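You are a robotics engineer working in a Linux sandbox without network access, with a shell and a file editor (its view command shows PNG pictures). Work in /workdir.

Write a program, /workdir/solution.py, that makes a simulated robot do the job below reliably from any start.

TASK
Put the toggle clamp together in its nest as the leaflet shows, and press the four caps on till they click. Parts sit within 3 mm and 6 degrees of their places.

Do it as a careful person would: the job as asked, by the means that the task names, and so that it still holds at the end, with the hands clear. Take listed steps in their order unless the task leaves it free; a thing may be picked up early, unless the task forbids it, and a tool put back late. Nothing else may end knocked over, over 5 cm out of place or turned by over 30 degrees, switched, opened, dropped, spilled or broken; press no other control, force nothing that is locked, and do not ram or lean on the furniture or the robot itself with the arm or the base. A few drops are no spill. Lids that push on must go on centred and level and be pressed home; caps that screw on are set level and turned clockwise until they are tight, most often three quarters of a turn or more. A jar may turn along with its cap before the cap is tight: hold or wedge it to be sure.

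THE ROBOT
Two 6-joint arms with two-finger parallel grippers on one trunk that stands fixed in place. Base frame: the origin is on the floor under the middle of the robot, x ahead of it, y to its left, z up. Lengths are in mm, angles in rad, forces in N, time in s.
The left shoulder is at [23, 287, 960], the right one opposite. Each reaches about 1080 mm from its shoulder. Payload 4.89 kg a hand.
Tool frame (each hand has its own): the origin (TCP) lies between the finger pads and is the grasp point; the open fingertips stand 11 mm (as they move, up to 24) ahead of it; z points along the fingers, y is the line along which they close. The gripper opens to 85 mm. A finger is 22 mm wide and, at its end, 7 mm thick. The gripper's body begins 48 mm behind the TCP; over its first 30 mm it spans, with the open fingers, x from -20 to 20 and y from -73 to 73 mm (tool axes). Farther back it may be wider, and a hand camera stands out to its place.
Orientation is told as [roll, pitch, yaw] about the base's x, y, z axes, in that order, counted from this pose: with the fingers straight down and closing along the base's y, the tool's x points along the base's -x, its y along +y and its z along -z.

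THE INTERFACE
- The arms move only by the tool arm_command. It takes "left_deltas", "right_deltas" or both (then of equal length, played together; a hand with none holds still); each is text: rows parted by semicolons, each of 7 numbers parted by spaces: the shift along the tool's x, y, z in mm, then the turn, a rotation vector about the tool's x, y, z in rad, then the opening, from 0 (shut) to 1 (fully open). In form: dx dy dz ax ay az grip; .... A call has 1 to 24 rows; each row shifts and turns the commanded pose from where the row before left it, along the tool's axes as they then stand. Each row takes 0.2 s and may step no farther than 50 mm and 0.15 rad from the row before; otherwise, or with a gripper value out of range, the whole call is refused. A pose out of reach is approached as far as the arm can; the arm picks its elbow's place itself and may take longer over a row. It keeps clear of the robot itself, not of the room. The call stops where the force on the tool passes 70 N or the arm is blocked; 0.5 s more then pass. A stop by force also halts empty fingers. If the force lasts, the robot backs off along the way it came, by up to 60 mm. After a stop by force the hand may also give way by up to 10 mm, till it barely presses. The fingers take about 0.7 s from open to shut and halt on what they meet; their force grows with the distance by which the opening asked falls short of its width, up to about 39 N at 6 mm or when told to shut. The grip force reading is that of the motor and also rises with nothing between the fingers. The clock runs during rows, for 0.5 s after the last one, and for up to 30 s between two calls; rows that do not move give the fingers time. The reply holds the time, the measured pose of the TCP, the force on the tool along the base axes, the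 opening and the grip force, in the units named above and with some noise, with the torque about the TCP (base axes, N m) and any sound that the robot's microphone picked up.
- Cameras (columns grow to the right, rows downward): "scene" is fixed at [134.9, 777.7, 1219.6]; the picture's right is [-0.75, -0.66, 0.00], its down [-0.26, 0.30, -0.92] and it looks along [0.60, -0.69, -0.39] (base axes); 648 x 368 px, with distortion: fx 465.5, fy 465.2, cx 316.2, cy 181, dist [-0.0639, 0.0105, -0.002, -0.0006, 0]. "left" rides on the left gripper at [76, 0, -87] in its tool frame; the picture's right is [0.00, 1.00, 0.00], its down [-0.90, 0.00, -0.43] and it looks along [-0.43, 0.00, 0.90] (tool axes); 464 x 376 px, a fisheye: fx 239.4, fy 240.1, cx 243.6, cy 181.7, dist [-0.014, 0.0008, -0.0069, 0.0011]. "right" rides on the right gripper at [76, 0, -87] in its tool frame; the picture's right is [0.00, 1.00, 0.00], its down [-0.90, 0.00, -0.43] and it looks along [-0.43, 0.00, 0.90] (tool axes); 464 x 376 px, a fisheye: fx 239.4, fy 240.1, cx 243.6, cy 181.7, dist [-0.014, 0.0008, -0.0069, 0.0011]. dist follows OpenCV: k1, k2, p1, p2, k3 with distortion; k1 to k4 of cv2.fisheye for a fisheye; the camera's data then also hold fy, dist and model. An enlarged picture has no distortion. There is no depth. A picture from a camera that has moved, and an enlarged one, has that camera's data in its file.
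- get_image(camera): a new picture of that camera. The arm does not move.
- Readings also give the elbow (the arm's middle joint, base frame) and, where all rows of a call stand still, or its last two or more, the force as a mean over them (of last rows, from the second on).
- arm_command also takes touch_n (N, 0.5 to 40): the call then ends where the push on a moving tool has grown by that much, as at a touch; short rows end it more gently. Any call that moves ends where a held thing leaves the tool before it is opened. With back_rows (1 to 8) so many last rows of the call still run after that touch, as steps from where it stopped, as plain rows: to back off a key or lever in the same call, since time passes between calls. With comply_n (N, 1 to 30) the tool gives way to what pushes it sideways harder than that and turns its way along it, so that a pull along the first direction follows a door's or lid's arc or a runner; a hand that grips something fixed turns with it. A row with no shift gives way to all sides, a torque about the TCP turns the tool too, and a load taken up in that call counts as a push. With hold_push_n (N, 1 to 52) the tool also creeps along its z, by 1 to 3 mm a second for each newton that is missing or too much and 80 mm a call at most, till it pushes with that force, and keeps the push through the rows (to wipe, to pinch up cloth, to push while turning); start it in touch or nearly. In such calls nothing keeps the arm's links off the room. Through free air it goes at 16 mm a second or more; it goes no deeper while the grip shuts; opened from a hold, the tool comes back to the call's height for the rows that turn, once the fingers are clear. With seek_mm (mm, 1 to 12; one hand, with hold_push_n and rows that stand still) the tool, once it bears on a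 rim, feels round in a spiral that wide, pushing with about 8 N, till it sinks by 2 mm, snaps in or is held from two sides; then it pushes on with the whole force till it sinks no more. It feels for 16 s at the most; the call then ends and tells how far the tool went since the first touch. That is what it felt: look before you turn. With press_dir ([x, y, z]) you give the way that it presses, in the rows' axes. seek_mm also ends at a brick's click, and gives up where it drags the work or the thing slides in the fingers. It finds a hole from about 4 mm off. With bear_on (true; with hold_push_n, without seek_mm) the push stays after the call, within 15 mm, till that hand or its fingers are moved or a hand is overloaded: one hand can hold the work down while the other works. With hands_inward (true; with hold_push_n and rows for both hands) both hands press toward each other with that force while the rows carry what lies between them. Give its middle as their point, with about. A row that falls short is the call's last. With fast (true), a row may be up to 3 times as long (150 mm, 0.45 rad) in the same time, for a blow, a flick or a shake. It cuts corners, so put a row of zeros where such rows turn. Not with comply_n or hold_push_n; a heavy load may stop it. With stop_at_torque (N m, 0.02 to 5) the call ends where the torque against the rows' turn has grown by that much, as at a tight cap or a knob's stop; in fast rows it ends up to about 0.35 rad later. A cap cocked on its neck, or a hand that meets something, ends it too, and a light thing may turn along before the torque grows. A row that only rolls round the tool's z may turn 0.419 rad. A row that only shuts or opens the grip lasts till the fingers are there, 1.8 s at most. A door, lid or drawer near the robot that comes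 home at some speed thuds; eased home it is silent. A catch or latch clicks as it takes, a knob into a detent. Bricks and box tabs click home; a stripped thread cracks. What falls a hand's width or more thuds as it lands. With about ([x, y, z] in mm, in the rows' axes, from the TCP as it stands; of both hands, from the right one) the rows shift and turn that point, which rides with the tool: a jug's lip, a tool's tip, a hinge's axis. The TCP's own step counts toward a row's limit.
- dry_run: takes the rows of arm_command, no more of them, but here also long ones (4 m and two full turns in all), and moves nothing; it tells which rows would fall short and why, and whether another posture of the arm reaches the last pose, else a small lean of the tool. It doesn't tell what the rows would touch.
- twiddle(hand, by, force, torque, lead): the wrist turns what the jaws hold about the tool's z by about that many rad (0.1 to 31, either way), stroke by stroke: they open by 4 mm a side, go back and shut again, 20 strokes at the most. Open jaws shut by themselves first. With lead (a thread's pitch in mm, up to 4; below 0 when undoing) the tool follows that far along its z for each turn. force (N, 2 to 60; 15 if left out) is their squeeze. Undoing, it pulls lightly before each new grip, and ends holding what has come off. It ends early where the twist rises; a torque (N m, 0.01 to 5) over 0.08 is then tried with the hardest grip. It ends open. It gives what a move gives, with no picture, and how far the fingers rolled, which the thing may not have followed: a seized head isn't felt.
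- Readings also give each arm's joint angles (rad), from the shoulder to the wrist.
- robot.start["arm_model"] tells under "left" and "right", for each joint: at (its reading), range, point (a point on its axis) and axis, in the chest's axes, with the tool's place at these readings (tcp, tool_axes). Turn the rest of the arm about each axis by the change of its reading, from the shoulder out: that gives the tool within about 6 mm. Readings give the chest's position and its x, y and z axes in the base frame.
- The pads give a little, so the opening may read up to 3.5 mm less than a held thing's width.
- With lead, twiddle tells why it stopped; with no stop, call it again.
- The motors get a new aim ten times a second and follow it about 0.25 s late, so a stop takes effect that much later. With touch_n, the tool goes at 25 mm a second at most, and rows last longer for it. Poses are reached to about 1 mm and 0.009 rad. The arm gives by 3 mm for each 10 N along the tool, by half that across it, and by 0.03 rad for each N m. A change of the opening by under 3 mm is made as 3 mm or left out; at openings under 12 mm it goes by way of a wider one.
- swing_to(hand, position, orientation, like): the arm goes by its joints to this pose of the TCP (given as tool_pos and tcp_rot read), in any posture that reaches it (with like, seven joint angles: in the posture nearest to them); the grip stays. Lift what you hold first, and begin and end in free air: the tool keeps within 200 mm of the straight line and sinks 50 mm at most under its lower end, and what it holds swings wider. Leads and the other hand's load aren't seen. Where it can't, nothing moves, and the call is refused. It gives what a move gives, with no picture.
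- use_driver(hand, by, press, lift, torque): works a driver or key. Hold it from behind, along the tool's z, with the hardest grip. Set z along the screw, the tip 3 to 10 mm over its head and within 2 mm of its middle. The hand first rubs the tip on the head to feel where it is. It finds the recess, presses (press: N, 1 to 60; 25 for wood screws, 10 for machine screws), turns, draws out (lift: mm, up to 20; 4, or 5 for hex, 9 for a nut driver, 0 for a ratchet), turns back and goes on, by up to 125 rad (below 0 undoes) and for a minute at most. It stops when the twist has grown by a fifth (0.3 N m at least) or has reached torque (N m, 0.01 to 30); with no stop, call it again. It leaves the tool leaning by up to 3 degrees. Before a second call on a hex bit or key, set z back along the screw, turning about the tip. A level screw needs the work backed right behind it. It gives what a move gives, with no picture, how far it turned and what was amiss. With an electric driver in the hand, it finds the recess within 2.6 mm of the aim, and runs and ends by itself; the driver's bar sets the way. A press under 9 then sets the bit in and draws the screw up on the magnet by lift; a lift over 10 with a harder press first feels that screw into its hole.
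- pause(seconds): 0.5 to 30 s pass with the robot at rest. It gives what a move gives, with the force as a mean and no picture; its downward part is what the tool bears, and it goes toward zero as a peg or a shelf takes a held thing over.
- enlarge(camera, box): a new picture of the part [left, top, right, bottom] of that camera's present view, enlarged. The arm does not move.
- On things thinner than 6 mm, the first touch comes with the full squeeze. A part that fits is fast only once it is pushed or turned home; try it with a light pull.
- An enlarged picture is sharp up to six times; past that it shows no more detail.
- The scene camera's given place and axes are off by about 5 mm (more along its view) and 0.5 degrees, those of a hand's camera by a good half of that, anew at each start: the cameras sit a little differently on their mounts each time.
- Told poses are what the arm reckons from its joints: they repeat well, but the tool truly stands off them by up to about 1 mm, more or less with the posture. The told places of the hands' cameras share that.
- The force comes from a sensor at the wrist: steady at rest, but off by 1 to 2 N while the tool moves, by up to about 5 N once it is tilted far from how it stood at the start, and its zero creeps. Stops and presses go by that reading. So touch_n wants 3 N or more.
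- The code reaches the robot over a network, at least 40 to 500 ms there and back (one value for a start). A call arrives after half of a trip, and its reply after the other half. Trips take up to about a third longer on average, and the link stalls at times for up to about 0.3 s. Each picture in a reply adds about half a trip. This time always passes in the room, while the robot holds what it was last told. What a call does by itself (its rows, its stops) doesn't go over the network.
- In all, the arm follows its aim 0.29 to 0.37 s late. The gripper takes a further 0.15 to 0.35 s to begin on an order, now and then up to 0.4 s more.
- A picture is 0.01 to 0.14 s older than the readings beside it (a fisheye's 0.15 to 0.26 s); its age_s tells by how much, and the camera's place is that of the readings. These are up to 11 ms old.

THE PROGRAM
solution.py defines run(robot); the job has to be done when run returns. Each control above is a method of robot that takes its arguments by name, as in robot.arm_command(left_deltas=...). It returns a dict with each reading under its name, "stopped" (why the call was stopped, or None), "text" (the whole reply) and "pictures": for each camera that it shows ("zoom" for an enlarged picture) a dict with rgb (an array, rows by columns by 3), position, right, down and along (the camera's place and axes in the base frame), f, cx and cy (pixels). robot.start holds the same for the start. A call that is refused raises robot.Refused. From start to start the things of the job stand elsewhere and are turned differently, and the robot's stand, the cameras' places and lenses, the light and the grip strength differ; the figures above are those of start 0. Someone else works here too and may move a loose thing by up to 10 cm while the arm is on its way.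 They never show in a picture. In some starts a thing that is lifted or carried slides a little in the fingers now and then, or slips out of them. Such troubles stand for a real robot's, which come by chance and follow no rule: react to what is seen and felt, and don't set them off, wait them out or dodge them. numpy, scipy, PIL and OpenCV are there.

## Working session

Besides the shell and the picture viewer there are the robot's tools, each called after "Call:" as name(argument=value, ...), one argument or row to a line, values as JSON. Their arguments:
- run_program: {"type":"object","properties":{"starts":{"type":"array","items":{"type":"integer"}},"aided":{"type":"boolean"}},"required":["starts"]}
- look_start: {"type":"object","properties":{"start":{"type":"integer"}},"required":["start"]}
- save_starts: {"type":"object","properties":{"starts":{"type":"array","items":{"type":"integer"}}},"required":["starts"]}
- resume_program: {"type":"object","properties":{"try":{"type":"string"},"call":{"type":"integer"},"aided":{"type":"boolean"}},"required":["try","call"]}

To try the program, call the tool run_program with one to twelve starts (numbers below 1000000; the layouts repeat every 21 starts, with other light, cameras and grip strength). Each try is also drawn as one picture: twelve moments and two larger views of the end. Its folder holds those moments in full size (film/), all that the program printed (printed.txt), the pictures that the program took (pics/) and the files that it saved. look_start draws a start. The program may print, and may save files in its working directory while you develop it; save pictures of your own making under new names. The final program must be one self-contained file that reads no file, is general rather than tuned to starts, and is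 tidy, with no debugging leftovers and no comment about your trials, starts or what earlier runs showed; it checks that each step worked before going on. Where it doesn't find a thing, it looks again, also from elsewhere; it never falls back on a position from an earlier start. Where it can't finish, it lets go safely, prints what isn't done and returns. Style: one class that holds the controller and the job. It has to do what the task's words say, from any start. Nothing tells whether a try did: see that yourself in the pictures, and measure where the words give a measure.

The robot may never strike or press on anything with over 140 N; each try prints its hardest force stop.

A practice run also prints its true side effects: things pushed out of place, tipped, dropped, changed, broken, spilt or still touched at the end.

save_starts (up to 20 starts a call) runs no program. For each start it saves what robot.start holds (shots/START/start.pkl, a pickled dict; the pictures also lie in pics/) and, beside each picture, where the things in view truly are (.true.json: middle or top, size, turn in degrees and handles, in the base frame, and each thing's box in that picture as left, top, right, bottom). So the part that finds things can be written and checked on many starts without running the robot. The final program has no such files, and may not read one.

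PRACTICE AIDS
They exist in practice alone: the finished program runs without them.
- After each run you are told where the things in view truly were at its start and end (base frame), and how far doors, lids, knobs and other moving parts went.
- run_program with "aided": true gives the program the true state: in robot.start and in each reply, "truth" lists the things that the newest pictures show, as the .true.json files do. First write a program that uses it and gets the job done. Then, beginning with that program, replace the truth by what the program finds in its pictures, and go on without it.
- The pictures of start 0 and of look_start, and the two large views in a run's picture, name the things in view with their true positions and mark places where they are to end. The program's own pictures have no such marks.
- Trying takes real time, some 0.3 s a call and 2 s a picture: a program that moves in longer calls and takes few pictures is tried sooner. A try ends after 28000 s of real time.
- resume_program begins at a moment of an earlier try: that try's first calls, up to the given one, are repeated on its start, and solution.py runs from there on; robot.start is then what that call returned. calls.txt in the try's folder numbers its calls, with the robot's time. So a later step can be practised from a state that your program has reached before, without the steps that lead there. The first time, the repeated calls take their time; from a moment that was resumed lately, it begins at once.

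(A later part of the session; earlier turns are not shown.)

View /tmp/m.png

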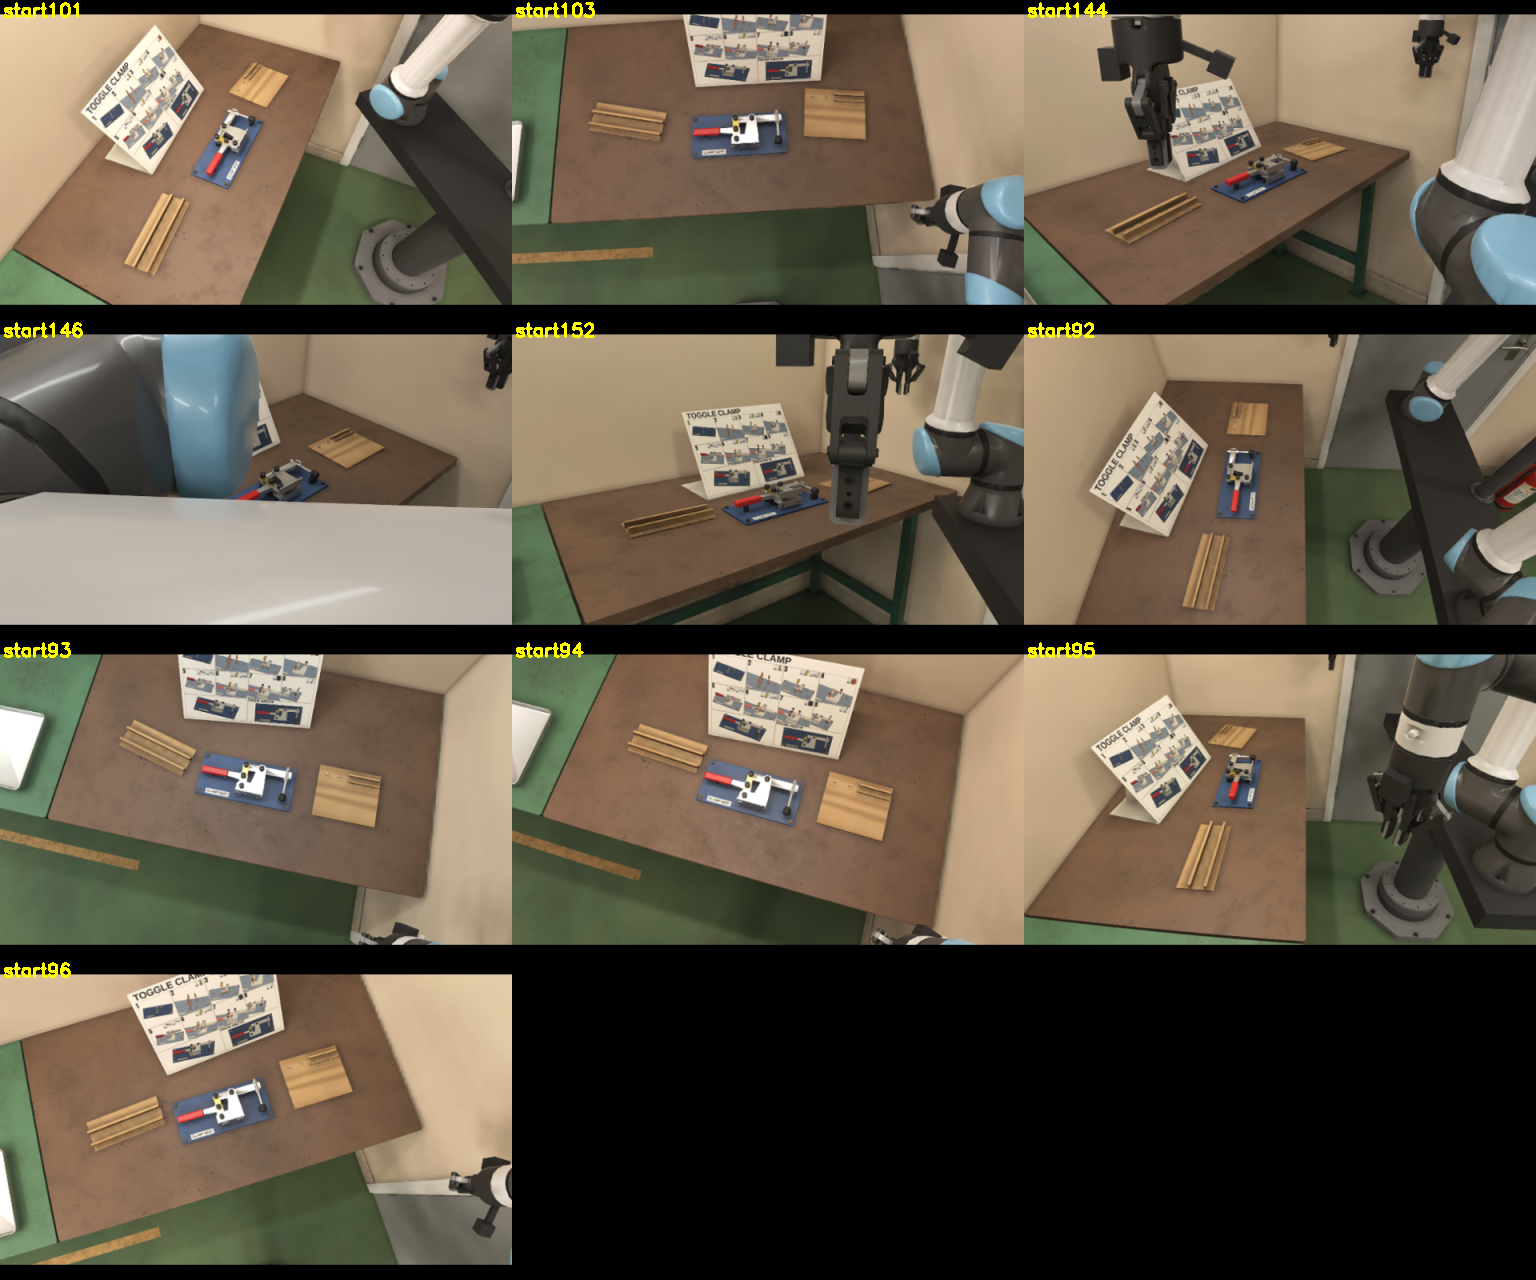

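```bash
cd /workdir && sed -n 420,860p solution.py
```

```text
                ways.append(np.c_[out * slopes[seen, :1], slopes[seen, 1]])
    return np.vstack(points), np.vstack(ways)


def middle_of(thing):
    return carry(thing.frame, thing.form.middle)


def points_of(thing):
    return carry(thing.frame, thing.form.sparse)


def pose_gap(form, first, second):
    """How far a shape's points lie apart at two poses, at the most. A round shape's spin does not count."""
    points = form.sparse * UP if all(solid.flanks for solid in form.solids) else form.sparse
    return length(carry(first, points) - carry(second, points), axis=1).max()


def lies_in(part, seat):
    """Whether a part lies in a seat. The upper cheek tips about its two pins till the caps hold it down."""
    if part.name == "upper cheek":
        holes = at_height([SOCKETS["A"], SOCKETS["D"]], 0)
        return length(carry(part.frame, holes) - carry(seat, holes), axis=1).max() < 4.5
    if part.name in ROUND:
        return pose_gap(part.form, seat, part.frame) < 3
    turned = length(angles(part.frame[:3, :3] @ seat[:3, :3].T))
    return length(middle_of(part) - carry(seat, part.form.middle)) < 3 and turned < np.radians(5)


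def sunk(thing, others):
    """The share of a thing that would lie within other things or under the bench top."""
    points = points_of(thing)
    inside = [solid.holds(carry(inverse(other.frame), points)) for other in others for solid in other.form.solids]
    return np.any([points[:, 2] < -PLATE - 1.5, *inside], 0).mean()


def hidden_by(form, frame, points, eye):
    """Which of the points a shape at the pose frame hides from eye."""
    back = inverse(frame)
    points, eye = carry(back, points), carry(back, eye)
    steps = np.r_[0.7, 1.3, np.arange(2, 16), np.arange(16, 75, 2.5)]
    rays = points[:, None] + steps[:, None] * unit(eye - points)[:, None]
    return np.any([solid.holds(rays).any(1) for solid in form.solids], 0)


# ---------------------------------------------------------------- pictures

def camera_pose(picture):
    axes = Rotation.from_matrix(np.c_[picture["right"], picture["down"], picture["along"]])
    return pose(picture["position"], axes.as_matrix())


def project(view, points):
    """The pixels at which a view shows points."""
    x, y, z = np.moveaxis((points - view.camera[:3, 3]) @ view.camera[:3, :3], -1, 0)
    if view.model == "fisheye":
        r = np.hypot(x, y) + 1e-9
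        angle = np.minimum(np.arctan2(r, z), 1.4)
        scale = angle * np.polyval(np.r_[view.dist[::-1], 1], angle ** 2) / r
        x, y = x * scale, y * scale
    else:
        x, y = x / np.maximum(z, 1), y / np.maximum(z, 1)
        if view.model == "radial":
            k1, k2, p1, p2, k3 = view.dist
            r2 = np.minimum(x * x + y * y, 2)
            scale = 1 + r2 * (k1 + r2 * (k2 + r2 * k3))
            x, y = (x * scale + 2 * p1 * x * y + p2 * (r2 + 2 * x * x),
                    y * scale + 2 * p2 * x * y + p1 * (r2 + 2 * y * y))
    return np.stack([view.cx + view.fx * x, view.cy + view.fy * y], -1)


def sample(image, pixels):
    pixels = np.float32(pixels)
    return cv2.remap(image, pixels[..., 0], pixels[..., 1], cv2.INTER_LINEAR, borderMode=cv2.BORDER_REPLICATE)


def colours_at(view, points):
    return sample(view.smooth, project(view, points)[None])[0]


def behind_gripper(view, points, margin=1.0):
    """Which of the points the camera's own gripper hides."""
    hidden = np.zeros(len(points), bool)
    if view.tool is None:
        return hidden
    back = inverse(view.tool)
    eye = carry(back, view.camera[:3, 3])
    way = carry(back, points) - eye
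    near = way[:, 0] < -0.5 * way[:, 2]
    way = way[near]
    boxes = gripper_boxes(view.gap)[:10] + margin * np.array([(-1, -0.7, -1), (1, 0.7, 1)])
    crossings = (boxes[:, :, None] - eye) / np.where(np.abs(way) < 1e-6, 1e-6, way)
    enter, leave = crossings.min(1).max(-1), crossings.max(1).min(-1)
    hidden[near] = ((enter < leave) & (enter < 1) & (leave > 0)).any(0)
    return hidden


def in_picture(view, pixels):
    height, width = view.rgb.shape[:2]
    inside = (pixels > 2).all(-1) & (pixels[..., 0] < width - 3) & (pixels[..., 1] < height - 3)
    if view.model == "fisheye":
        inside &= length(pixels - (view.cx, view.cy), axis=-1) < 0.98 * view.fx
    return inside


def visible(view, points):
    return in_picture(view, project(view, points)) & ~behind_gripper(view, points)


def on_level(view, pixels, z):
    """The points at the height z that an enlarged picture shows at pixels."""
    pixels = np.asarray(pixels, float)
    rays = np.c_[(pixels - (view.cx, view.cy)) / (view.fx, view.fy), np.ones(len(pixels))] @ view.camera[:3, :3].T
    return view.camera[:3, 3] + rays * (z - view.camera[2, 3]) / np.minimum(rays[:, 2:], -0.05)


def plan_view(view, centre, half, step, known):
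    """The picture as laid on the level of centre (rows along y, columns along x), and where it shows that level."""
    x, y = np.meshgrid(*(np.arange(-round(h / step), round(h / step) + 1) * step for h in np.broadcast_to(half, 2)))
    points = np.stack([x, y, 0 * x], -1) + centre
    pixels_per_step = step * view.fx / length(centre - view.camera[:3, 3])
    image = cv2.GaussianBlur(view.smooth, (0, 0), 0.4 * pixels_per_step) if pixels_per_step > 1.5 else view.smooth
    pixels, seen = project(view, points), visible(view, points.reshape(-1, 3)).reshape(x.shape)
    for thing in known:
        seen &= sample(cv2.dilate(silhouette(view, carry(thing.frame, thing.form.skin), 1), disc(2)), pixels) == 0
    return sample(image, pixels), seen


def tints(view, colours):
    """How much redder, bluer and brighter colours are than the bench top in the same camera."""
    red, green, blue = np.moveaxis(np.log(colours + 4) - view.bench_colour, -1, 0)
    return red - green, blue - green, (red + green + blue) / 3


def likeness(view, colours, material):
    """How much colours look like a material, from 0 to 1. Metal may glare and lose its colour."""
    warm, cool, bright = tints(view, colours)
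    grey = ramp(cool - warm, 0.04, 0.14) * ramp(cool - warm, 0.64, 0.52)
    return {
        "bench": lambda: ramp(np.hypot(warm, cool), 0.16, 0.08) * ramp(np.abs(bright), 0.45, 0.3),
        "blue": lambda: ramp(cool - warm, 0.45, 0.62) * ramp(cool, 0.15, 0.3),
        "wood": lambda: ramp(cool, -0.04, -0.11) * ramp(cool, -0.45, -0.35) * ramp(np.abs(warm), 0.2, 0.12),
        "brass": lambda: np.maximum(ramp(cool, -0.26, -0.38) * ramp(warm, 0.22, 0.12),
                                    ramp(warm, -0.05, -0.12) * ramp(cool, 0.1, -0.02) * ramp(bright, -0.3, 0)),
        "bronze": lambda: np.maximum(ramp(warm, 0.04, 0.14) * ramp(warm, 0.7, 0.55), 0.6 * ramp(bright, 0.3, 0.5)),
        "red": lambda: ramp(warm, 0.25, 0.5),
        "dark": lambda: np.maximum(grey * ramp(bright, 0.2, 0), ramp(bright, -0.45, -0.75) * ramp(warm, 0.1, 0.03)),
        "steel": lambda: grey * ramp(bright, -0.2, 0.15) * ramp(cool, -0.03, 0.04),
    }[material]()


def woodiness(view, points):
    """How many more of the points a view shows as wood than as bench top."""
    colours, shown = colours_at(view, points), in_picture(view, project(view, points))
    return (likeness(view, colours, "wood") - likeness(view, colours, "bench"))[shown].sum()


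def silhouette(view, points, shrink):
    """The pixels that points of a skin cover in a picture shrunk to about a pixel a millimetre."""
    height, width = np.round(np.multiply(view.rgb.shape[:2], shrink)).astype(int)
    columns, rows = np.round((project(view, points) + 0.5) * shrink - 0.5).astype(int).T
    inside = (columns >= 0) & (columns < width) & (rows >= 0) & (rows < height)
    mask = np.zeros((height, width), np.uint8)
    mask[rows[inside], columns[inside]] = 1
    return cv2.morphologyEx(mask, cv2.MORPH_CLOSE, disc(2))


def standing_out(features, surface):
    """Where a surface's pixels differ in colour from what lies around them, shadows and stains aside."""
    if surface.sum() < 50:
        return np.zeros_like(surface)
    around = typical = np.median(features[surface], 0)
    for limit in (0.17, 0.11, 0.085):
        off = features - around
        hue, brightness = length(off[..., :2], axis=2), off[..., 2]
        odd = hue * (1 + np.abs(brightness)) + 0.25 * np.maximum(brightness - 0.15, 0) > limit
        plain = np.float32(surface & ~odd)[..., None]
        sums = cv2.blur(np.dstack([features * plain, plain]), (45, 45)) + 0.02 * np.r_[typical, 1]
        around = sums[..., :3] / sums[..., 3:]
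    return odd & surface


def edge_matches(view, points, ways, reach):
    """For points on a shape's edges: the picture's best edge within reach (px), its normal and its strength."""
    pixels = project(view, points)
    along = unit(project(view, points + 0.1 * ways) - pixels)
    normal = along[:, ::-1] * (-1, 1)
    steps = np.arange(-np.ceil(reach) - 1.5, np.ceil(reach) + 1.6, 0.5)
    across = pixels[:, None] + steps[:, None] * normal[:, None]
    profile = np.mean([sample(view.smooth, across + k * along[:, None]) for k in (-1.5, 0, 1.5)], 0)
    slope, steps = length(profile[:, 4:] - profile[:, :-4], axis=2), steps[2:-2]
    peaks = (slope[:, 1:-1] >= slope[:, :-2]) & (slope[:, 1:-1] >= slope[:, 2:])
    merit = peaks * np.sqrt(slope[:, 1:-1]) * np.exp(-0.8 * (steps[1:-1] / reach) ** 2)
    best, rows = merit.argmax(1) + 1, np.arange(len(points))
    before, peak, after = (slope[rows, best + k] for k in (-1, 0, 1))
    offset = steps[best] + 0.25 * np.clip((before - after) / np.minimum(before - 2 * peak + after, -1e-6), -2, 2)
    contrast = peak / (profile[rows, best + 2].mean(1) + 20)
    return pixels + offset[:, None] * normal, normal, ramp(contrast, 0.03, 0.14) * peaks.any(1)


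def unhidden(view, points, things):
    """Which of the points a view shows, with these things in the way."""
    seen = visible(view, points)
    for thing in things:
        if seen.any():
            seen[seen] = ~hidden_by(thing.form, thing.frame, points[seen], view.camera[:3, 3])
    return seen


def seen_outline(view, thing, others=()):
    points, ways = outline_from(thing.form, carry(inverse(thing.frame), view.camera[:3, 3]))
    points, ways = carry(thing.frame, points), ways @ thing.frame[:3, :3].T
    seen = unhidden(view, points, [thing, *others])
    seen &= np.abs((unit(points - view.camera[:3, 3]) * ways).sum(1)) < 0.97
    return points[seen], ways[seen]


def pixels_per_mm(view, point):
    return view.fx / length(point - view.camera[:3, 3])


def fit(thing, views, spread, reaches, others=(), axes=np.eye(3), camera_spread=None):
    """Move a thing till its edges lie on those in the views, looking for them within the reaches (mm) in turn.

    spread tells how far it may be off along and about the axes. With camera_spread the views' common camera is
    moved as well.
    """
    spread = np.r_[spread, np.full(6, 1e-6) if camera_spread is None else camera_spread]
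    start, centre, cameras = thing.frame, middle_of(thing), [view.camera for view in views]
    change = np.zeros(12)
    for reach in reaches:
        rows, misses, weights = [], [], []
        for view in views:
            points, ways = seen_outline(view, thing, others)
            if len(points) < 5:
                continue
            scale = pixels_per_mm(view, centre)
            reach_px = max(1.5, reach * scale)
            found, normal, strength = edge_matches(view, points, ways, reach_px)
            pixels = project(view, points)
            pull = np.stack([((project(view, points + 0.1 * e) - pixels) * normal).sum(1) for e in np.eye(3)], 1) * 10
            eye, lens = view.camera[:3, 3], view.camera[:3, :3]
            rows.append(np.c_[pull @ axes, np.cross(points - centre, pull) @ axes,
                              -pull @ lens, -np.cross(points - eye, pull) @ lens] / (0.45 * reach_px))
            misses.append(((found - pixels) * normal).sum(1) / (0.45 * reach_px))
            weights.append(strength)
        if not rows:
            break
        rows, misses, weights, step = np.vstack(rows) * spread, np.hstack(misses), np.hstack(weights), np.zeros(12)
        for _ in range(5):
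            weighted = rows.T * 0.3 * weights / (1 + (misses - rows @ step) ** 2) ** 1.5
            step = np.linalg.solve(weighted @ rows + np.eye(12), weighted @ misses - change / spread)
        change += step * spread
        thing.frame = pose(centre + axes @ change[:3], turn(*axes @ change[3:6])) @ pose(-centre) @ start
        if camera_spread is not None:
            for view, camera in zip(views, cameras):
                view.camera = camera @ pose(change[6:9], turn(*change[9:]))


def agreement(view, thing, others=()):
    """How well a view bears out a thing: the shares of its edges and of its colours that are found."""
    points, ways = seen_outline(view, thing, others)
    if len(points) < 10:
        return 0.0, 0.0
    reach = max(1.5, 0.7 * pixels_per_mm(view, middle_of(thing)))
    found, _, strength = edge_matches(view, points, ways, reach)
    edges = np.mean(strength * (length(found - project(view, points), axis=1) <= reach))
    colours = []
    for solid in thing.form.solids:
        points = carry(thing.frame, solid.skin[::len(thing.form.skin) // 400 | 1])
        points = points[unhidden(view, points, [thing, *others])]
        if len(points):
            colours.append(likeness(view, colours_at(view, points), solid.colour))
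    return edges, np.hstack(colours).mean() if colours else 0.0


def turn_cap(cap, views):
    """Turn a cap's pose end for end if the views show its dark hole at the other end."""
    shades = []
    for z, out in ((0, -1), (12.8, 1)):
        hole, rim = (carry(cap.frame, at_height(ring(radius), z)) for radius in (3.6, 5.6))
        ratios = [np.median(np.divide(*(colours_at(view, points).mean(1) + 10 for points in (hole, rim))))
                  for view in views if visible(view, rim).all() and pixels_per_mm(view, rim[0]) > 1
                  and out * unit(view.camera[:3, 3] - rim[0]) @ cap.frame[:3, 2] > 0.5]
        shades.append(np.mean(ratios) if ratios else 0.8)
    if shades[1] < shades[0]:
        cap.frame = cap.frame @ pose((0, 0, 13), turn(x=np.pi))


def match(thing, views, near, far, others=(), axes=np.eye(3)):
    """Fit a thing that is most likely within the spread near of its pose, else within far.

    Return the share of its edges that the views then bear out.
    """
    start, centre = thing.frame, middle_of(thing)
    jolts = np.random.default_rng(0).normal(size=(24, 6)) * far * 0.7
    best = (-1.0, start)
    for spread, widest, jolt in [(near, 2, np.zeros(6)), *((far, widest, np.zeros(6)) for widest in (3, 6, 10)),
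                                 *((far, 4, jolt) for jolt in jolts)]:
        thing.frame = pose(centre + axes @ jolt[:3], turn(*axes @ jolt[3:])) @ pose(-centre) @ start
        fit(thing, views, spread, np.geomspace(widest, 0.45, 4 + widest // 2), others, axes)
        edges, colours = np.mean([agreement(view, thing, others) for view in views], 0)
        if edges > best[0] + 0.04 and (colours > 0.2 or spread is near):
            best = (edges, thing.frame)
        if best[0] > 0.86:
            break
    share, thing.frame = best
    return share


def search(view, form, postures, centre, reach, step, known=()):
    """Slide a shape, in each of its postures, over a view around centre; return (merit, pose), the best first.

    What the known things cover is left out.
    """
    eye, size = view.camera[:3, 3], int(1.25 * form.radius / step) + 5
    image, seen = plan_view(view, centre, np.round(np.divide(reach, step) + size) * step, step, known)
    brightness = image.mean(2, keepdims=True) + 20
    dx, dy = (cv2.Sobel(image, cv2.CV_32F, *order) / (4 * brightness) for order in ((1, 0), (0, 1)))
    edge_maps = []
    for angle in circle(8)[:4]:
        across, along = (length(dx * np.cos(a) + dy * np.sin(a), axis=2) for a in (angle + np.pi / 2, angle))
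        edge_maps.append(cv2.GaussianBlur(np.float32(ramp(across - along, 0.03, 0.25) * seen), (0, 0), 0.8))
    materials = {solid.colour for solid in form.solids}
    colour_maps = {m: np.float32(np.where(seen, likeness(view, image, m), 0.3)) for m in materials}
    skins = [(solid.colour, thinned(solid.skin, 0.7 * step)) for solid in form.solids]

    def cells(points):
        level = eye + (points - eye) * (centre[2] - eye[2]) / (points[:, 2:] - eye[2])
        return (level - centre)[:, :2] / step + size

    def stamp(spots):
        columns, rows = np.clip(np.round(spots).astype(int), 0, 2 * size).T
        return np.bincount(rows * (2 * size + 1) + columns, minlength=(2 * size + 1) ** 2).reshape(2 * size + 1, -1)

    def slide(picture, template):
        return cv2.matchTemplate(picture, np.float32(template), cv2.TM_CCORR)

    results = []
    for posture in postures:
        frame = shifted(posture, (centre - carry(posture, form.middle)) * (1, 1, 0))
        points, ways = outline_from(form, carry(inverse(frame), eye))
        points, ways = carry(frame, points), ways @ frame[:3, :3].T
        shown = ~hidden_by(form, frame, points, eye)
        spots = cells(points[shown])
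        heading = cells(points[shown] + ways[shown]) - spots
        bins = np.round(np.arctan2(heading[:, 1], heading[:, 0]) / (np.pi / 4)).astype(int) % 4
        merit = sum(slide(edge_maps[k], stamp(spots[bins == k])) for k in range(4)) / len(spots)
        areas = {m: sum(stamp(cells(carry(frame, skin))) for colour, skin in skins if colour == m) > 0
                 for m in materials}
        whole = np.any(list(areas.values()), 0)
        halo = np.greater(*(cv2.dilate(np.uint8(whole), np.ones((span, span), np.uint8)) for span in (7, 3)))
        for m, area in areas.items():
            merit += slide(colour_maps[m], area / whole.sum() - 0.5 * halo / halo.sum() * area.sum() / whole.sum())
        best = np.unravel_index(merit.argmax(), merit.shape)
        results.append((merit[best], shifted(frame, np.r_[(best - (np.array(merit.shape) - 1) / 2)[::-1] * step, 0])))
    return sorted(results, key=lambda result: -result[0])


def fit_camera(nest, views):
    """Fit the nest to views of one hand camera along with that camera's seat, which is returned as a correction."""
    marks = at_height(np.array([*SOCKETS.values(), (97, 66), (49, 5)]), 20)
    cameras, sightings, yaws = [view.camera for view in views], [], np.arange(-0.06, 0.07, 0.02)
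    for view in views:
        postures = [pose(rotation=turn(z=yaw)) for yaw in yaws]
        nest.frame = search(view, nest.form, postures, nest.form.middle * (1, 1, 0), 30, 1)[0][1]
        fit(nest, [view], (2, 2, 5, 0.004, 0.004, 0.02), (2.5, 2, 1.5, 1, 0.7))
        sightings.append(project(view, carry(nest.frame, marks)))
        yaws = angles(nest.frame[:3, :3])[2:]

    def misses(x):
        nest.frame = pose(x[:3], turn(z=x[3] / 400))
        for view, camera in zip(views, cameras):
            view.camera = camera @ pose(x[4:7], turn(*x[7:] / 400))
        expected = [project(view, carry(nest.frame, marks)) for view in views]
        return np.r_[np.ravel(expected) - np.ravel(sightings), 0.2 * x[4:]]
    misses(least_squares(misses, np.zeros(10), loss="soft_l1").x)
    fit(nest, views, (3, 3, 3, 1e-4, 1e-4, 0.02), (1.2, 1, 0.7, 0.5, 0.5), camera_spread=CAMERA_SPREAD)
    return inverse(cameras[0]) @ views[0].camera


# ---------------------------------------------------------------- arms

def joints_for(hand, tools):
    """Azimuth, shoulder, elbow, pitch, bank and roll for poses in the base frame, and which are in easy reach."""
    wrist = tools[:, :3, 3] - WRIST_TO_TCP * tools[:, :3, 2] - ARM_BASE[hand]
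    radius = np.sqrt(np.maximum(wrist[:, 0] ** 2 + wrist[:, 1] ** 2 - WRIST_OFFSET[hand] ** 2, 1))
    azimuth = np.arctan2(wrist[:, 1], wrist[:, 0]) - np.arctan2(WRIST_OFFSET[hand], radius)
    rest = turns(-azimuth, 2) @ tools[:, :3, :3] @ FINGERS_DOWN
    pitch, bank = np.arctan2(-rest[:, 0, 2], rest[:, 2, 2]), np.arcsin(np.clip(-rest[:, 1, 2], -1, 1))
    roll = np.arctan2(rest[:, 1, 0], rest[:, 1, 1])
    out, up = radius - WRIST_LINK * np.cos(pitch), wrist[:, 2] - WRIST_LINK * np.sin(pitch)
    elbow = np.arccos(np.clip((out ** 2 + up ** 2 - UPPER_ARM ** 2 - FOREARM ** 2) / (2 * UPPER_ARM * FOREARM), -1, 1))
    shoulder = np.arctan2(out, up) - np.arctan2(FOREARM * np.sin(elbow), UPPER_ARM + FOREARM * np.cos(elbow))
    easy = (elbow > 0.28) & (elbow < 2.5) & (shoulder > -0.5) & (np.abs(roll) < 2.97) & (np.abs(bank) < 1.15)
    return np.c_[azimuth, shoulder, elbow, pitch, bank, roll], easy & (pitch > -0.8)


def arm_at(hand, joints):
    """The tool's poses and the centres of balls that enclose the arm, in the base frame."""
    azimuth, shoulder, elbow, pitch, bank, roll = joints.T
    heading = turns(azimuth, 2)
    out, side = heading[:, :, 0], heading[:, :, 1] * WRIST_OFFSET[hand]

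    def link(size, from_vertical):
        return size * (np.sin(from_vertical)[:, None] * out + np.cos(from_vertical)[:, None] * UP)
    knee = ARM_BASE[hand] + link(UPPER_ARM, shoulder)
    knuckle = knee + link(FOREARM, shoulder + elbow)
    wrist = knuckle + side + link(WRIST_LINK, np.pi / 2 - pitch)
    tools = np.tile(np.eye(4), (len(joints), 1, 1))
    tools[:, :3, :3] = heading @ turns(-pitch, 1) @ turns(bank, 0) @ turns(roll, 2) @ FINGERS_DOWN
    tools[:, :3, 3] = wrist + WRIST_TO_TCP * tools[:, :3, 2]
    balls = [knee, (knee + knuckle) / 2, knuckle, knuckle + side, wrist, wrist + 60 * tools[:, :3, 2]]
    return tools, np.stack(balls, 1)


def paced(hand, joints):
    """Poses of the tool along a path of postures, each within a row's step of the one before."""
    tools = arm_at(hand, joints)[0]
    moved = length(np.diff(tools[:, :3, 3], axis=0), axis=1)
    turned = Rotation.from_matrix(tools[1:, :3, :3] @ tools[:-1, :3, :3].transpose(0, 2, 1)).magnitude()
    rows = np.r_[0, np.cumsum(np.maximum(moved / 42, turned / 0.13))]
    marks = np.linspace(0, rows[-1], int(rows[-1]) + 2)[1:]
    return arm_at(hand, np.array([np.interp(marks, rows, joint) for joint in joints.T]).T)[0]


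class ClampAssembler:
    """Finds the parts, plans how to hold them and fits them one by one. Poses are in the nest's frame."""

    def __init__(self, robot):
        self.robot = robot
        self.readings = robot.start
        self.shapes = build_shapes()
        self.base = {camera: np.eye(4) for camera in (*HANDS, "scene")}  # the base frame, as each camera reckons it
        self.correction = {camera: np.eye(4) for camera in self.base}
        self.bench_colour = {camera: np.log(BENCH_BROWN) for camera in self.base}
        self.mount = {hand: inverse(self.tool(hand)) @ camera_pose(robot.start["pictures"][hand]) for hand in HANDS}
        self.aim = {hand: self.tool(hand) for hand in HANDS}  # the commanded poses, in the base frame
        self.gap = {hand: FULL_GAP for hand in HANDS}
        self.bench = None  # its least and greatest x and y
        self.nest = self.thing("nest", np.eye(4))
```

```bash
cd /workdir && sed -n 860,1280p solution.py
```

```text
        self.nest = self.thing("nest", np.eye(4))
        self.leaflet = None
        self.things = []
        self.hands = {}  # those that reach the nest, with the views by which each was calibrated
        self.held = None
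        self.lost = []  # places where a part went missing
        self.setbacks = []  # poses of the tool at which taking or fitting a part failed
        self.clicks = 0

    def thing(self, name, frame):
        return SimpleNamespace(name=name, form=self.shapes[name], frame=frame, edges=0.0, colours=0.0,
                               fitted=False, extra=False, fallen=False, clicked=False)

    # ------------------------------------------------------------ moving

    def tool(self, hand):
        rotation = Rotation.from_euler("xyz", self.readings[f"{hand}_tcp_rot"]).as_matrix() @ FINGERS_DOWN
        return self.base[hand] @ pose(self.readings[f"{hand}_tool_pos"], rotation)

    def opening(self, hand):
        return self.readings[f"{hand}_gripper_width"]

    def command(self, hand, steps, **options):
        """One call that shifts and turns the commanded pose by steps; return why it stopped, if it did."""
        rows = [(*step[:3, 3], *angles(step[:3, :3]), self.gap[hand] / FULL_GAP) for step in steps]
        text = ";".join(" ".join(f"{value:.5f}" for value in row) for row in rows)
        self.readings = self.robot.arm_command(**{f"{hand}_deltas": text}, **options)
        sounds = [line for line in self.readings["text"].splitlines() if line.startswith("heard")]
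        self.clicks += sum(line.count("snap") for line in sounds)
        aim = reduce(np.matmul, steps, self.aim[hand])
        error = inverse(self.base[hand] @ aim) @ self.tool(hand)
        trust = 1 if self.readings["stopped"] or "hold_push_n" in options or length(error[:3, 3]) > 3 else 0.2
        self.aim[hand] = aim @ pose(trust * error[:3, 3], turn(*trust * angles(error[:3, :3])))
        return self.readings["stopped"]

    def send(self, hand, poses, **options):
        """Lead the tool through poses; return why it stopped, if it did."""
        return self.command(hand, inverse([self.base[hand] @ self.aim[hand], *poses[:-1]]) @ np.array(poses), **options)

    def stand(self, hand, rows=1, **options):
        return self.command(hand, [np.eye(4)] * rows, **options)

    def slide(self, hand, goal, step=40.0, **options):
        """Move in a straight line; return why it stopped, if it did."""
        start = self.tool(hand)
        shift, spin = goal[:3, 3] - start[:3, 3], angles(goal[:3, :3] @ start[:3, :3].T)
        count = int(max(min(length(shift) / step, 22), length(spin) / 0.13)) + 1
        poses = [pose(start[:3, 3] + share * shift, turn(*share * spin) @ start[:3, :3])
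                 for share in np.arange(1, count + 1) / count]
        return self.send(hand, poses, **options)

    def pressing(self, hand, force):
        """The options of a call that pushes straight down with a force."""
        return {"hold_push_n": force, "press_dir": (-self.tool(hand)[2, :3]).tolist()}

    def set_gap(self, hand, gap):
        self.gap[hand] = gap
        self.stand(hand)

    def joints(self, hand, tools):
        return joints_for(hand, inverse(self.base[hand]) @ tools)

    def room_clearance(self, points):
        """How far points lie from the leaflet's stand and from the walls behind the bench and to its right."""
        stand = np.abs(carry(inverse(self.leaflet.frame), points) - STAND_MIDDLE) - STAND_EXTENT
        walls = (self.bench[1] + WALL_GAP - points[..., :2]).min(-1)
        return np.minimum(walls, length(np.maximum(stand, 0), axis=-1) + np.minimum(stand.max(-1), 0) - 6)

    def arm_clearance(self, hand, joints, gap=FULL_GAP):
        """For postures: how clear of the room the arm and its gripper are, and the gripper's lowest height."""
        tools, balls = arm_at(hand, joints)
        balls, hull = carry(self.base[hand], balls), carry_all(self.base[hand] @ tools, gripper_hull(gap))
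        arm = np.minimum(self.room_clearance(balls), balls[..., 2] - 30).min(1) - ARM_RADIUS
        return np.minimum(arm, self.room_clearance(hull).min(1)), hull[..., 2].min(1)

    def cruise(self):
        """The height above which hands and what they carry may travel."""
        return max([CRUISE] + [points_of(thing)[:, 2].max() + 10 for thing in self.things if thing.fallen])

    def route(self, hand, goal):
        """Poses that lead the tool to a goal by the arm's joints, clear of the room and of the parts."""
        ends = self.joints(hand, np.array([self.tool(hand), goal]))[0]
        gap, load = self.gap[hand], gripper_hull(self.gap[hand])[:1]
        if self.held is not None:
            gap, load = self.held.width, carry(self.held.in_hand, thinned(self.held.form.sparse, 12))

        def margins(joints):
            room, lowest = self.arm_clearance(hand, joints, gap)
            carried = carry_all(self.base[hand] @ arm_at(hand, joints)[0], load)
            heights = np.c_[lowest, carried[..., 2].min(1)] - self.cruise()
            return np.c_[room, self.room_clearance(carried).min(1), heights]
        least = np.minimum(margins(ends).min(0) - 2, (8, 8, -4, -4))
        tucked = np.c_[ends[:, 0], np.tile(TUCKED, (2, 1)), ends[:, 5]]
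        for first, second in sorted(product((0, 0.1, 0.25, 0.5, 1), repeat=2), key=sum):
            stops = [ends[0], *(ends + np.array([[first], [second]]) * (tucked - ends)), ends[1]]
            joints = np.vstack([np.linspace(a, b, 60) for a, b in zip(stops, stops[1:])])
            if (margins(joints[::2]) >= least).all():
                return list(self.base[hand] @ paced(hand, joints))
        raise RuntimeError(f"the {hand} arm has no free way")

    def travel(self, hand, goal, exactly=True):
        """Go to a goal (if not exactly, as far as the arm can) through free air, with the other arm out of the way."""
        other = HANDS[hand == "right"]
        for mover, end in ((other, self.parking(other)), (hand, goal)):
            if mover == other and length((self.tool(other) - end)[:3, 3]) < 20:
                continue
            poses = self.route(mover, end) + [end]
            while poses:
                stopped = self.send(mover, poses[:24])
                if stopped and self.held is not None and self.opening(hand) < self.held.width / 2:
                    return
                short = length((self.tool(mover) - poses[:24][-1])[:3, 3]) > 7
                if stopped or short and exactly:
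                    raise RuntimeError(f"the {mover} arm did not get through ({stopped or 'it fell short'})")
                poses = [] if short else poses[24:]

    def parking(self, hand):
        """A pose drawn back from the bench, turned as far outward as the room allows."""
        outward = -np.sign(WRIST_OFFSET[hand]) * np.arange(0.7, -0.8, -0.1)
        ahead = np.arctan2(*(inverse(self.base["scene"])[:2, 3] - ARM_BASE["left"][:2] * (1, 0))[::-1])
        joints = np.c_[ahead + outward, np.tile((*TUCKED, 0), (len(outward), 1))]
        return self.base[hand] @ arm_at(hand, joints)[0][np.argmax(self.arm_clearance(hand, joints)[0] > 40)]

    # ------------------------------------------------------------ looking

    def view_of(self, picture, camera):
        view = SimpleNamespace(
            name=camera, told=camera_pose(picture), model=picture.get("model"), dist=picture.get("dist"),
            fx=picture["f"], fy=picture.get("fy", picture["f"]), cx=picture["cx"], cy=picture["cy"],
            rgb=picture["rgb"], smooth=cv2.GaussianBlur(np.float32(picture["rgb"]), (0, 0), 0.7),
            bench_colour=self.bench_colour[camera], gap=self.opening(camera) if camera in HANDS else None)
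        self.locate(view)
        return view

    def locate(self, view):
        """Set a view's camera and gripper in the nest's frame."""
        view.camera = self.base[view.name] @ view.told @ self.correction[view.name]
        view.tool = self.base[view.name] @ view.told @ inverse(self.mount[view.name]) if view.name in HANDS else None

    def balance(self, view):
        """Learn the colour of the bench top from a view, if it shows enough of it."""
        low, high = self.bench + [[20], [-20]]
        points = at_height(np.mgrid[low[0]:high[0]:6, low[1]:high[1]:6].reshape(2, -1).T, -PLATE)
        points = points[visible(view, points)]
        if len(points) > 30:
            colours = np.log(colours_at(view, points) + 4)
            off = colours - self.bench_colour[view.name]
            alike = (np.ptp(off, axis=1) < 0.2) & (np.abs(off.mean(1)) < 0.45)
            if alike.mean() > 0.25:
                view.bench_colour = self.bench_colour[view.name] = np.median(colours[alike], 0)

    def wide_view(self, camera):
        view = self.view_of(self.robot.get_image(camera=camera)["pictures"][camera], camera)
        if self.bench is not None:
            self.balance(view)
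        return view

    def look(self, hand, target, radius):
        """An enlarged picture of what lies within radius of a point."""
        whole = self.view_of(self.robot.start["pictures"][hand], hand)
        whole.camera = self.tool(hand) @ self.mount[hand] @ self.correction[hand]
        centre, half = project(whole, target), whole.fx * np.arctan(radius / length(target - whole.camera[:3, 3]))
        size = np.array(whole.rgb.shape[1::-1])
        corners = np.r_[np.clip(centre - half, 0, size - 20), np.clip(centre + half, 20, size)]
        view = self.view_of(self.robot.enlarge(camera=hand, box=[int(c) for c in corners])["pictures"]["zoom"], hand)
        self.balance(view)
        return view

    def viewpoint(self, hand, target, distance, sight=-UP, heading=None, aside=(0.0, 0.15, 0.35)):
        """The cost and the pose of the best place from which to see a point along a line of sight.

        heading is the wanted turn of the tool about the vertical; aside are the angles from the tool's axis,
        toward the fingers, at which the camera may see the point.
        """
        leans = [turn(*axis) for lean in np.arange(0.15, 1, 0.15) for axis in ring(lean, count=12)]
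        spins = circle(16)
        rotations = (np.array([np.eye(3), *leans])[:, None] @ turns(spins, 2) @ FINGERS_DOWN).reshape(-1, 3, 3)
        sights = np.vstack([rotations @ (-np.sin(a), 0, np.cos(a)) for a in aside])
        tools = np.tile(np.eye(4), (len(sights), 1, 1))
        tools[:, :3, :3] = np.tile(rotations, (len(aside), 1, 1))
        tools[:, :3, 3] = target - distance * sights - tools[:, :3, :3] @ self.mount[hand][:3, 3]
        joints, easy = self.joints(hand, tools)
        costs = np.arccos(np.clip(sights @ unit(np.array(sight)), -1, 1))
        if heading is None:
            costs += 0.1 * np.abs(joints - self.joints(hand, self.tool(hand)[None])[0])[:, 3:].sum(1)
        else:
            costs += 1 - np.cos(np.resize(spins, len(costs)) - heading)
        order = np.flatnonzero(easy)[np.argsort(costs[easy])]
        for batch in np.array_split(order, len(order) // 150 + 1) if len(order) else ():
            room, lowest = self.arm_clearance(hand, joints[batch])
            free = batch[(room > 15) & (lowest > self.cruise())]
            if len(free):
                return costs[free[0]], tools[free[0]]
        return np.inf, None

    def go_and_look(self, hand, target, radius, distance, **wishes):
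        for farther in (0, 40, 100):
            tool = self.viewpoint(hand, target, distance + farther, **wishes)[1]
            if tool is not None:
                self.travel(hand, tool, exactly=False)
                return self.look(hand, target, radius)
        raise RuntimeError(f"the {hand} hand cannot look at {np.round(target)}")

    def look_around(self, target, radius, distance, sights):
        hand = self.best_hand(target, distance)
        return [self.go_and_look(hand, target, radius, distance, sight=sight) for sight in sights]

    # ------------------------------------------------------------ the workplace

    def find_nest(self, views):
        """Find the blue plate, and make its frame the one in which all poses are told."""
        for view in views:
            self.base[view.name] = np.eye(4)
            self.locate(view)
        centre = np.array([700.0, 0.0, NOMINAL_BENCH_HEIGHT + PLATE])
        postures = [pose(centre, turn(z=yaw)) for yaw in np.radians(np.arange(-170, -5, 6))]
        found = [self.thing("nest", frame) for view in views
                 for _, frame in search(view, self.nest.form, postures, centre, (500, 900), 5)[:1]]
        for nest in found:
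            fit(nest, views, (20, 20, 0.1, 1e-4, 1e-4, 0.1), (12, 8, 5))
        merits = [np.mean([agreement(view, nest)[1] for view in views]) for nest in found]
        if max(merits) < 0.2:
            return False
        self.base = {camera: inverse(found[np.argmax(merits)].frame) for camera in self.base}
        for view in views:
            self.locate(view)
        return True

    def find_bench(self, views):
        """Find the edges of the bench to which the nest is bolted."""
        bench = self.thing("bench", np.eye(4))
        fit(bench, views, (15, 15, 0.1, 1e-4, 1e-4, 0.005), (30, 15, 8))
        self.bench = np.array([bench.form.points.min(0), bench.form.points.max(0)])[:, :2] + bench.frame[:2, 3]
        for view in views:
            self.balance(view)
        return max(agreement(view, bench)[1] for view in views) > 0.2

    def find_leaflet(self, views, step):
        """Find the leaflet on its stand by its pale rim, within some steps of where it is thought to be."""
        rim, ways = trace(LEAFLET_OUTLINE, 20)
        pairs = np.stack([at_height(rim + 0.7 * side * ways[:, ::-1] * (-1, 1), 0) for side in (step, -step)])
        places = self.leaflet.frame[:3, 3] + step * at_height(np.mgrid[-30:31, -20:21].reshape(2, -1).T * (1, 0.7), 0)
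        best = (0.0, self.leaflet.frame)
        for yaw in np.arange(-8, 9) * step / 145:
            rotation, merit = turn(z=yaw) @ self.leaflet.frame[:3, :3], 0
            for view in views:
                pixels = project(view, pairs[:, None] @ rotation.T + places[:, None])
                within, without = (sample(view.smooth[..., 2], side) + 4 for side in pixels)
                paler = ramp(np.log(within / without), 0.05, 0.5) * in_picture(view, pixels).all(0)
                merit += paler.mean(1) / len(views)
            best = max(best, (merit.max(), pose(places[merit.argmax()], rotation)), key=lambda result: result[0])
        self.leaflet.frame = best[1]
        fit(self.leaflet, views, (step, step, 1e-3, 0.01, 0.01, 0.02), (step, 0.6 * step, 0.4 * step))
        return best[0] > 0.2

    def find_workplace(self):
        views = [self.view_of(picture, camera) for camera, picture in self.robot.start["pictures"].items()]
        for _ in range(3):
            self.leaflet = self.thing("leaflet", pose((0, 245, -PLATE), turn(x=LEAFLET_SLOPE)))
            if self.find_nest(views) and self.find_bench(views) and self.find_leaflet(views, 10):
                return
            for hand in HANDS:
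                tool = self.tool(hand)
                self.slide(hand, pose(tool[:3, 3] + 40 * UP, tool[:3, :3] @ turn(y=0.2)))
            views = [self.wide_view(camera) for camera in self.base]
        raise RuntimeError("the nest, the bench or the leaflet is not to be seen")

    def calibrate(self, hand):
        """Look at the nest from several sides to learn where it stands and how the hand's camera sits."""
        target = np.array([35.0, 35.0, 15.0])
        if self.viewpoint(hand, target, 230)[0] > 0.7:
            return
        sides = ((0, 0, 1.6), (0, 0.7, 1.6), (0.6, 0, 0.2), (-0.4, 0, 0.2), (-0.6, 0, 2.9), (0.4, 0, 2.9))
        for distance in (200, 240):
            views = [self.go_and_look(hand, target, 85, distance, sight=(x, y, -1), heading=heading)
                     for x, y, heading in sides]
            nest = self.thing("nest", np.eye(4))
            correction = fit_camera(nest, views)
            if sorted(agreement(view, nest)[0] for view in views)[1] > 0.65:
                self.base[hand] = inverse(nest.frame) @ self.base[hand]
                self.correction[hand] = self.correction[hand] @ correction
                self.hands[hand] = views
                return

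    def feel_bench(self, hand):
        """Touch the bench, whose height pictures tell less well, and set the hand's camera by it."""
        self.gap[hand] = gap = 20.0
        spots = at_height(np.mgrid[-150:151:30, -170:-59:22].reshape(2, -1).T, fingertip(gap) - PLATE)
        tools = np.array([pose(spot, turn(z=yaw) @ FINGERS_DOWN) for spot in spots for yaw in circle(4)])
        costs = self.strain(hand, shifted(tools, 3 * UP), gap, self.obstacles(), True)
        costs += length(tools[:, :2, 3], axis=1) / 1000
        for tool in tools[np.argsort(costs)[:min(np.isfinite(costs).sum(), 15):5]]:
            self.travel(hand, self.above(tool, gap))
            if not self.slide(hand, shifted(tool, 5 * UP), 5, touch_n=TOUCH):
                self.slide(hand, shifted(tool, -4 * UP), 0.5, touch_n=3)
                self.slide(hand, shifted(self.tool(hand), -1.5 * UP))
            rise = (self.tool(hand) - tool)[2, 3]
            self.withdraw(hand, gap)
            if abs(rise) < 2:
                views, nest = self.hands[hand], self.thing("nest", np.eye(4))
                self.base[hand] = shifted(self.base[hand], -rise * UP)
                for view in views:
                    self.locate(view)
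                fit(nest, views, (3, 3, 1e-3, 1e-4, 1e-4, 0.02), (1.5, 1, 0.7, 0.5, 0.5), camera_spread=CAMERA_SPREAD)
                self.correction[hand] = inverse(self.base[hand] @ views[0].told) @ views[0].camera
                self.base[hand] = inverse(nest.frame) @ self.base[hand]
                break
        self.gap[hand] = FULL_GAP

    def tiles(self):
        """Points of the bench from which pictures cover all that the hands can reach."""
        low, high = self.bench
        columns, rows = np.linspace(low[0] + 200, high[0] - 175, 5), (low[1] + 135, low[1] + 360)
        return [np.array([x, y, -PLATE]) for k, x in enumerate(columns) for y in rows[::(-1) ** k]]

    def best_hand(self, target, distance, **wishes):
        """The hand that can best look at a point."""
        return min(self.hands, key=lambda hand: self.viewpoint(hand, target, distance, **wishes)[0]
                   + length(carry(inverse(self.base[hand]), target) - ARM_BASE[hand]) / 2000)

    # ------------------------------------------------------------ finding the parts

    def cells(self, points):
        """Where points lie in a map of heights."""
        spots = np.clip(points[..., :2] - self.bench[0] + 20.5, 0, (1259, 759)).astype(int)
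        return spots[..., 0], spots[..., 1]

    def heights(self, things):
        """A map of the bench with these things on it, a cell a millimetre."""
        result = np.full((1260, 760), -PLATE, np.float32)
        for thing in things:
            points = carry(thing.frame, thing.form.skin)
            np.maximum.at(result, self.cells(points), np.float32(points[:, 2]))
        return result

    def fixtures(self):
        return [self.nest] + [thing for thing in self.things if thing.name in FIXTURES]

    def neighbours(self, thing):
        """The other things that may hide some of a thing."""
        return [other for other in [self.nest, *self.things] if other is not thing and
                length(middle_of(other) - middle_of(thing)) < other.form.radius + thing.form.radius]

    def blobs(self, view, wood=False):
        """The patches of a view that no known thing explains, the largest first; with wood, the wooden ones."""
        centre = on_level(view, [np.divide(view.rgb.shape[1::-1], 2)], 0)[0]
        shrink = min(1.0, 1.1 / pixels_per_mm(view, centre))
        small = cv2.resize(view.smooth, None, fx=shrink, fy=shrink, interpolation=cv2.INTER_AREA)
        pixels = (np.indices(small.shape[:2]).reshape(2, -1).T[:, ::-1] + 0.5) / shrink - 0.5
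        places = on_level(view, pixels, -PLATE)
        free = (places[:, :2] > self.bench[0] + 8).all(1) & (places[:, :2] < self.bench[1] - 15).all(1)
        free &= (np.abs(carry(inverse(self.leaflet.frame), places) - STAND_MIDDLE) > np.add(STAND_EXTENT, 4)).any(1)
        free = (free & ~behind_gripper(view, places, 2.5)).reshape(small.shape[:2])
        surfaces = []
        for thing in [self.leaflet, self.nest, *self.things]:
            if not in_picture(view, project(view, points_of(thing))).any():
                continue
            for plain in (True, False):
                skins = [solid.skin for solid in thing.form.solids if plain == (solid.colour in ("wood", "blue"))]
                if skins:
                    cover = silhouette(view, carry(thing.frame, np.vstack(skins)), shrink)
                    cv2.fillPoly(cover, cv2.findContours(cover, cv2.RETR_EXTERNAL, cv2.CHAIN_APPROX_SIMPLE)[0], 1)
                    inner = cv2.erode(cover, disc(2)) > (not plain)
                    free &= inner | (cv2.dilate(cover, disc(6 if thing is self.leaflet else 2.5)) == 0)
                    surfaces.append(inner)
        surfaces.append(~np.any([~free, *surfaces], 0))
        if wood:
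            odd = free & surfaces[-1] & (likeness(view, small, "wood") > 0.5)
        else:
            odd = np.any([standing_out(np.dstack(tints(view, small)), free & surface) for surface in surfaces], 0)
        odd = cv2.morphologyEx(cv2.morphologyEx(np.uint8(odd), cv2.MORPH_CLOSE, disc(1)), cv2.MORPH_OPEN, disc(1.5))
        count, labels = cv2.connectedComponents(odd)
        found = []
        for mask in (labels == label for label in range(1, count)):
            spots = on_level(view, pixels[mask.ravel()], 0)
            area = mask.sum() / (shrink * pixels_per_mm(view, spots.mean(0))) ** 2
            if area > (2500 if wood else 40):
                found.append(SimpleNamespace(view=view, mask=mask, shrink=shrink, area=area, centre=spots.mean(0),
                                             extent=np.ptp(spots[:, :2], axis=0) / 2, colours=small[mask],
                                             cut=mask[[0, -1]].any() or mask[:, [0, -1]].any()))
        return sorted(found, key=lambda blob: -blob.area)

    def postures(self, name, level, leans=()):
        """The ways in which a part may rest on a level, or touch it at these leans."""
        form, result = self.shapes[name], []
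        for rotation in [turn(x=np.radians(tilt)) for tilt in TILTS.get(name, (0,))] + [turn(*lean) for lean in leans]:
            count = 48 if name not in SMALL else 24 if rotation[2, 2] < 1 else 1
            rise = level - (form.skin @ rotation[2]).min()
            result += [pose(rise * UP, turn(z=yaw) @ rotation) for yaw in circle(count)]
        return result

    def lay_down(self, thing, ground, eye):
        """Move a thing along the line of sight till it rests on the ground."""
        for _ in range(2):
            points, sight = points_of(thing), eye - middle_of(thing)
            lowest = carry(thing.frame, thing.form.skin)[:, 2].min()
            below = ground[self.cells(points)]
            rise = max(np.max(below - points[:, 2]) - 0.5, below.min() - lowest)
            thing.frame = shifted(thing.frame, rise * sight / sight[2])

    def refine(self, thing, views, reaches=None):
        """Fit a resting thing to the views (without reaches, thoroughly) and note how well they bear it out."""
        corners = carry(thing.frame, thing.form.sparse[::len(thing.form.sparse) // 40 | 1])
        shares = np.array([visible(view, corners).mean() for view in views])
        views = [view for view, share in zip(views, shares) if share > 0.25 * shares.max()]
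        shares, others = shares[shares > 0.25 * shares.max()], self.neighbours(thing)
        rocking = thing.name == "lower cheek" and not thing.fallen
        height, tilt = (6, 0.12) if rocking else (0.3, 0.002 if thing.name in (*SMALL, *FIXTURES) else 0.03)
        spread = np.array([4, 4, height, tilt, tilt, 0.2])
        if reaches is None:
            match(thing, views, spread / 2, spread * (1, 1, 1, 1, 1, 0.3), others)
        else:
            fit(thing, views, spread, reaches, others)
        if thing.name == "cap":
            turn_cap(thing, views)
        marks = [agreement(view, thing, others) for view in views]
        thing.edges, thing.colours = np.average(marks, 0, shares) if views else (0.0, 0.0)

    def identify(self, blob, names, views):
        """The thing that best explains a blob, if any does."""
        view, found = blob.view, []
```

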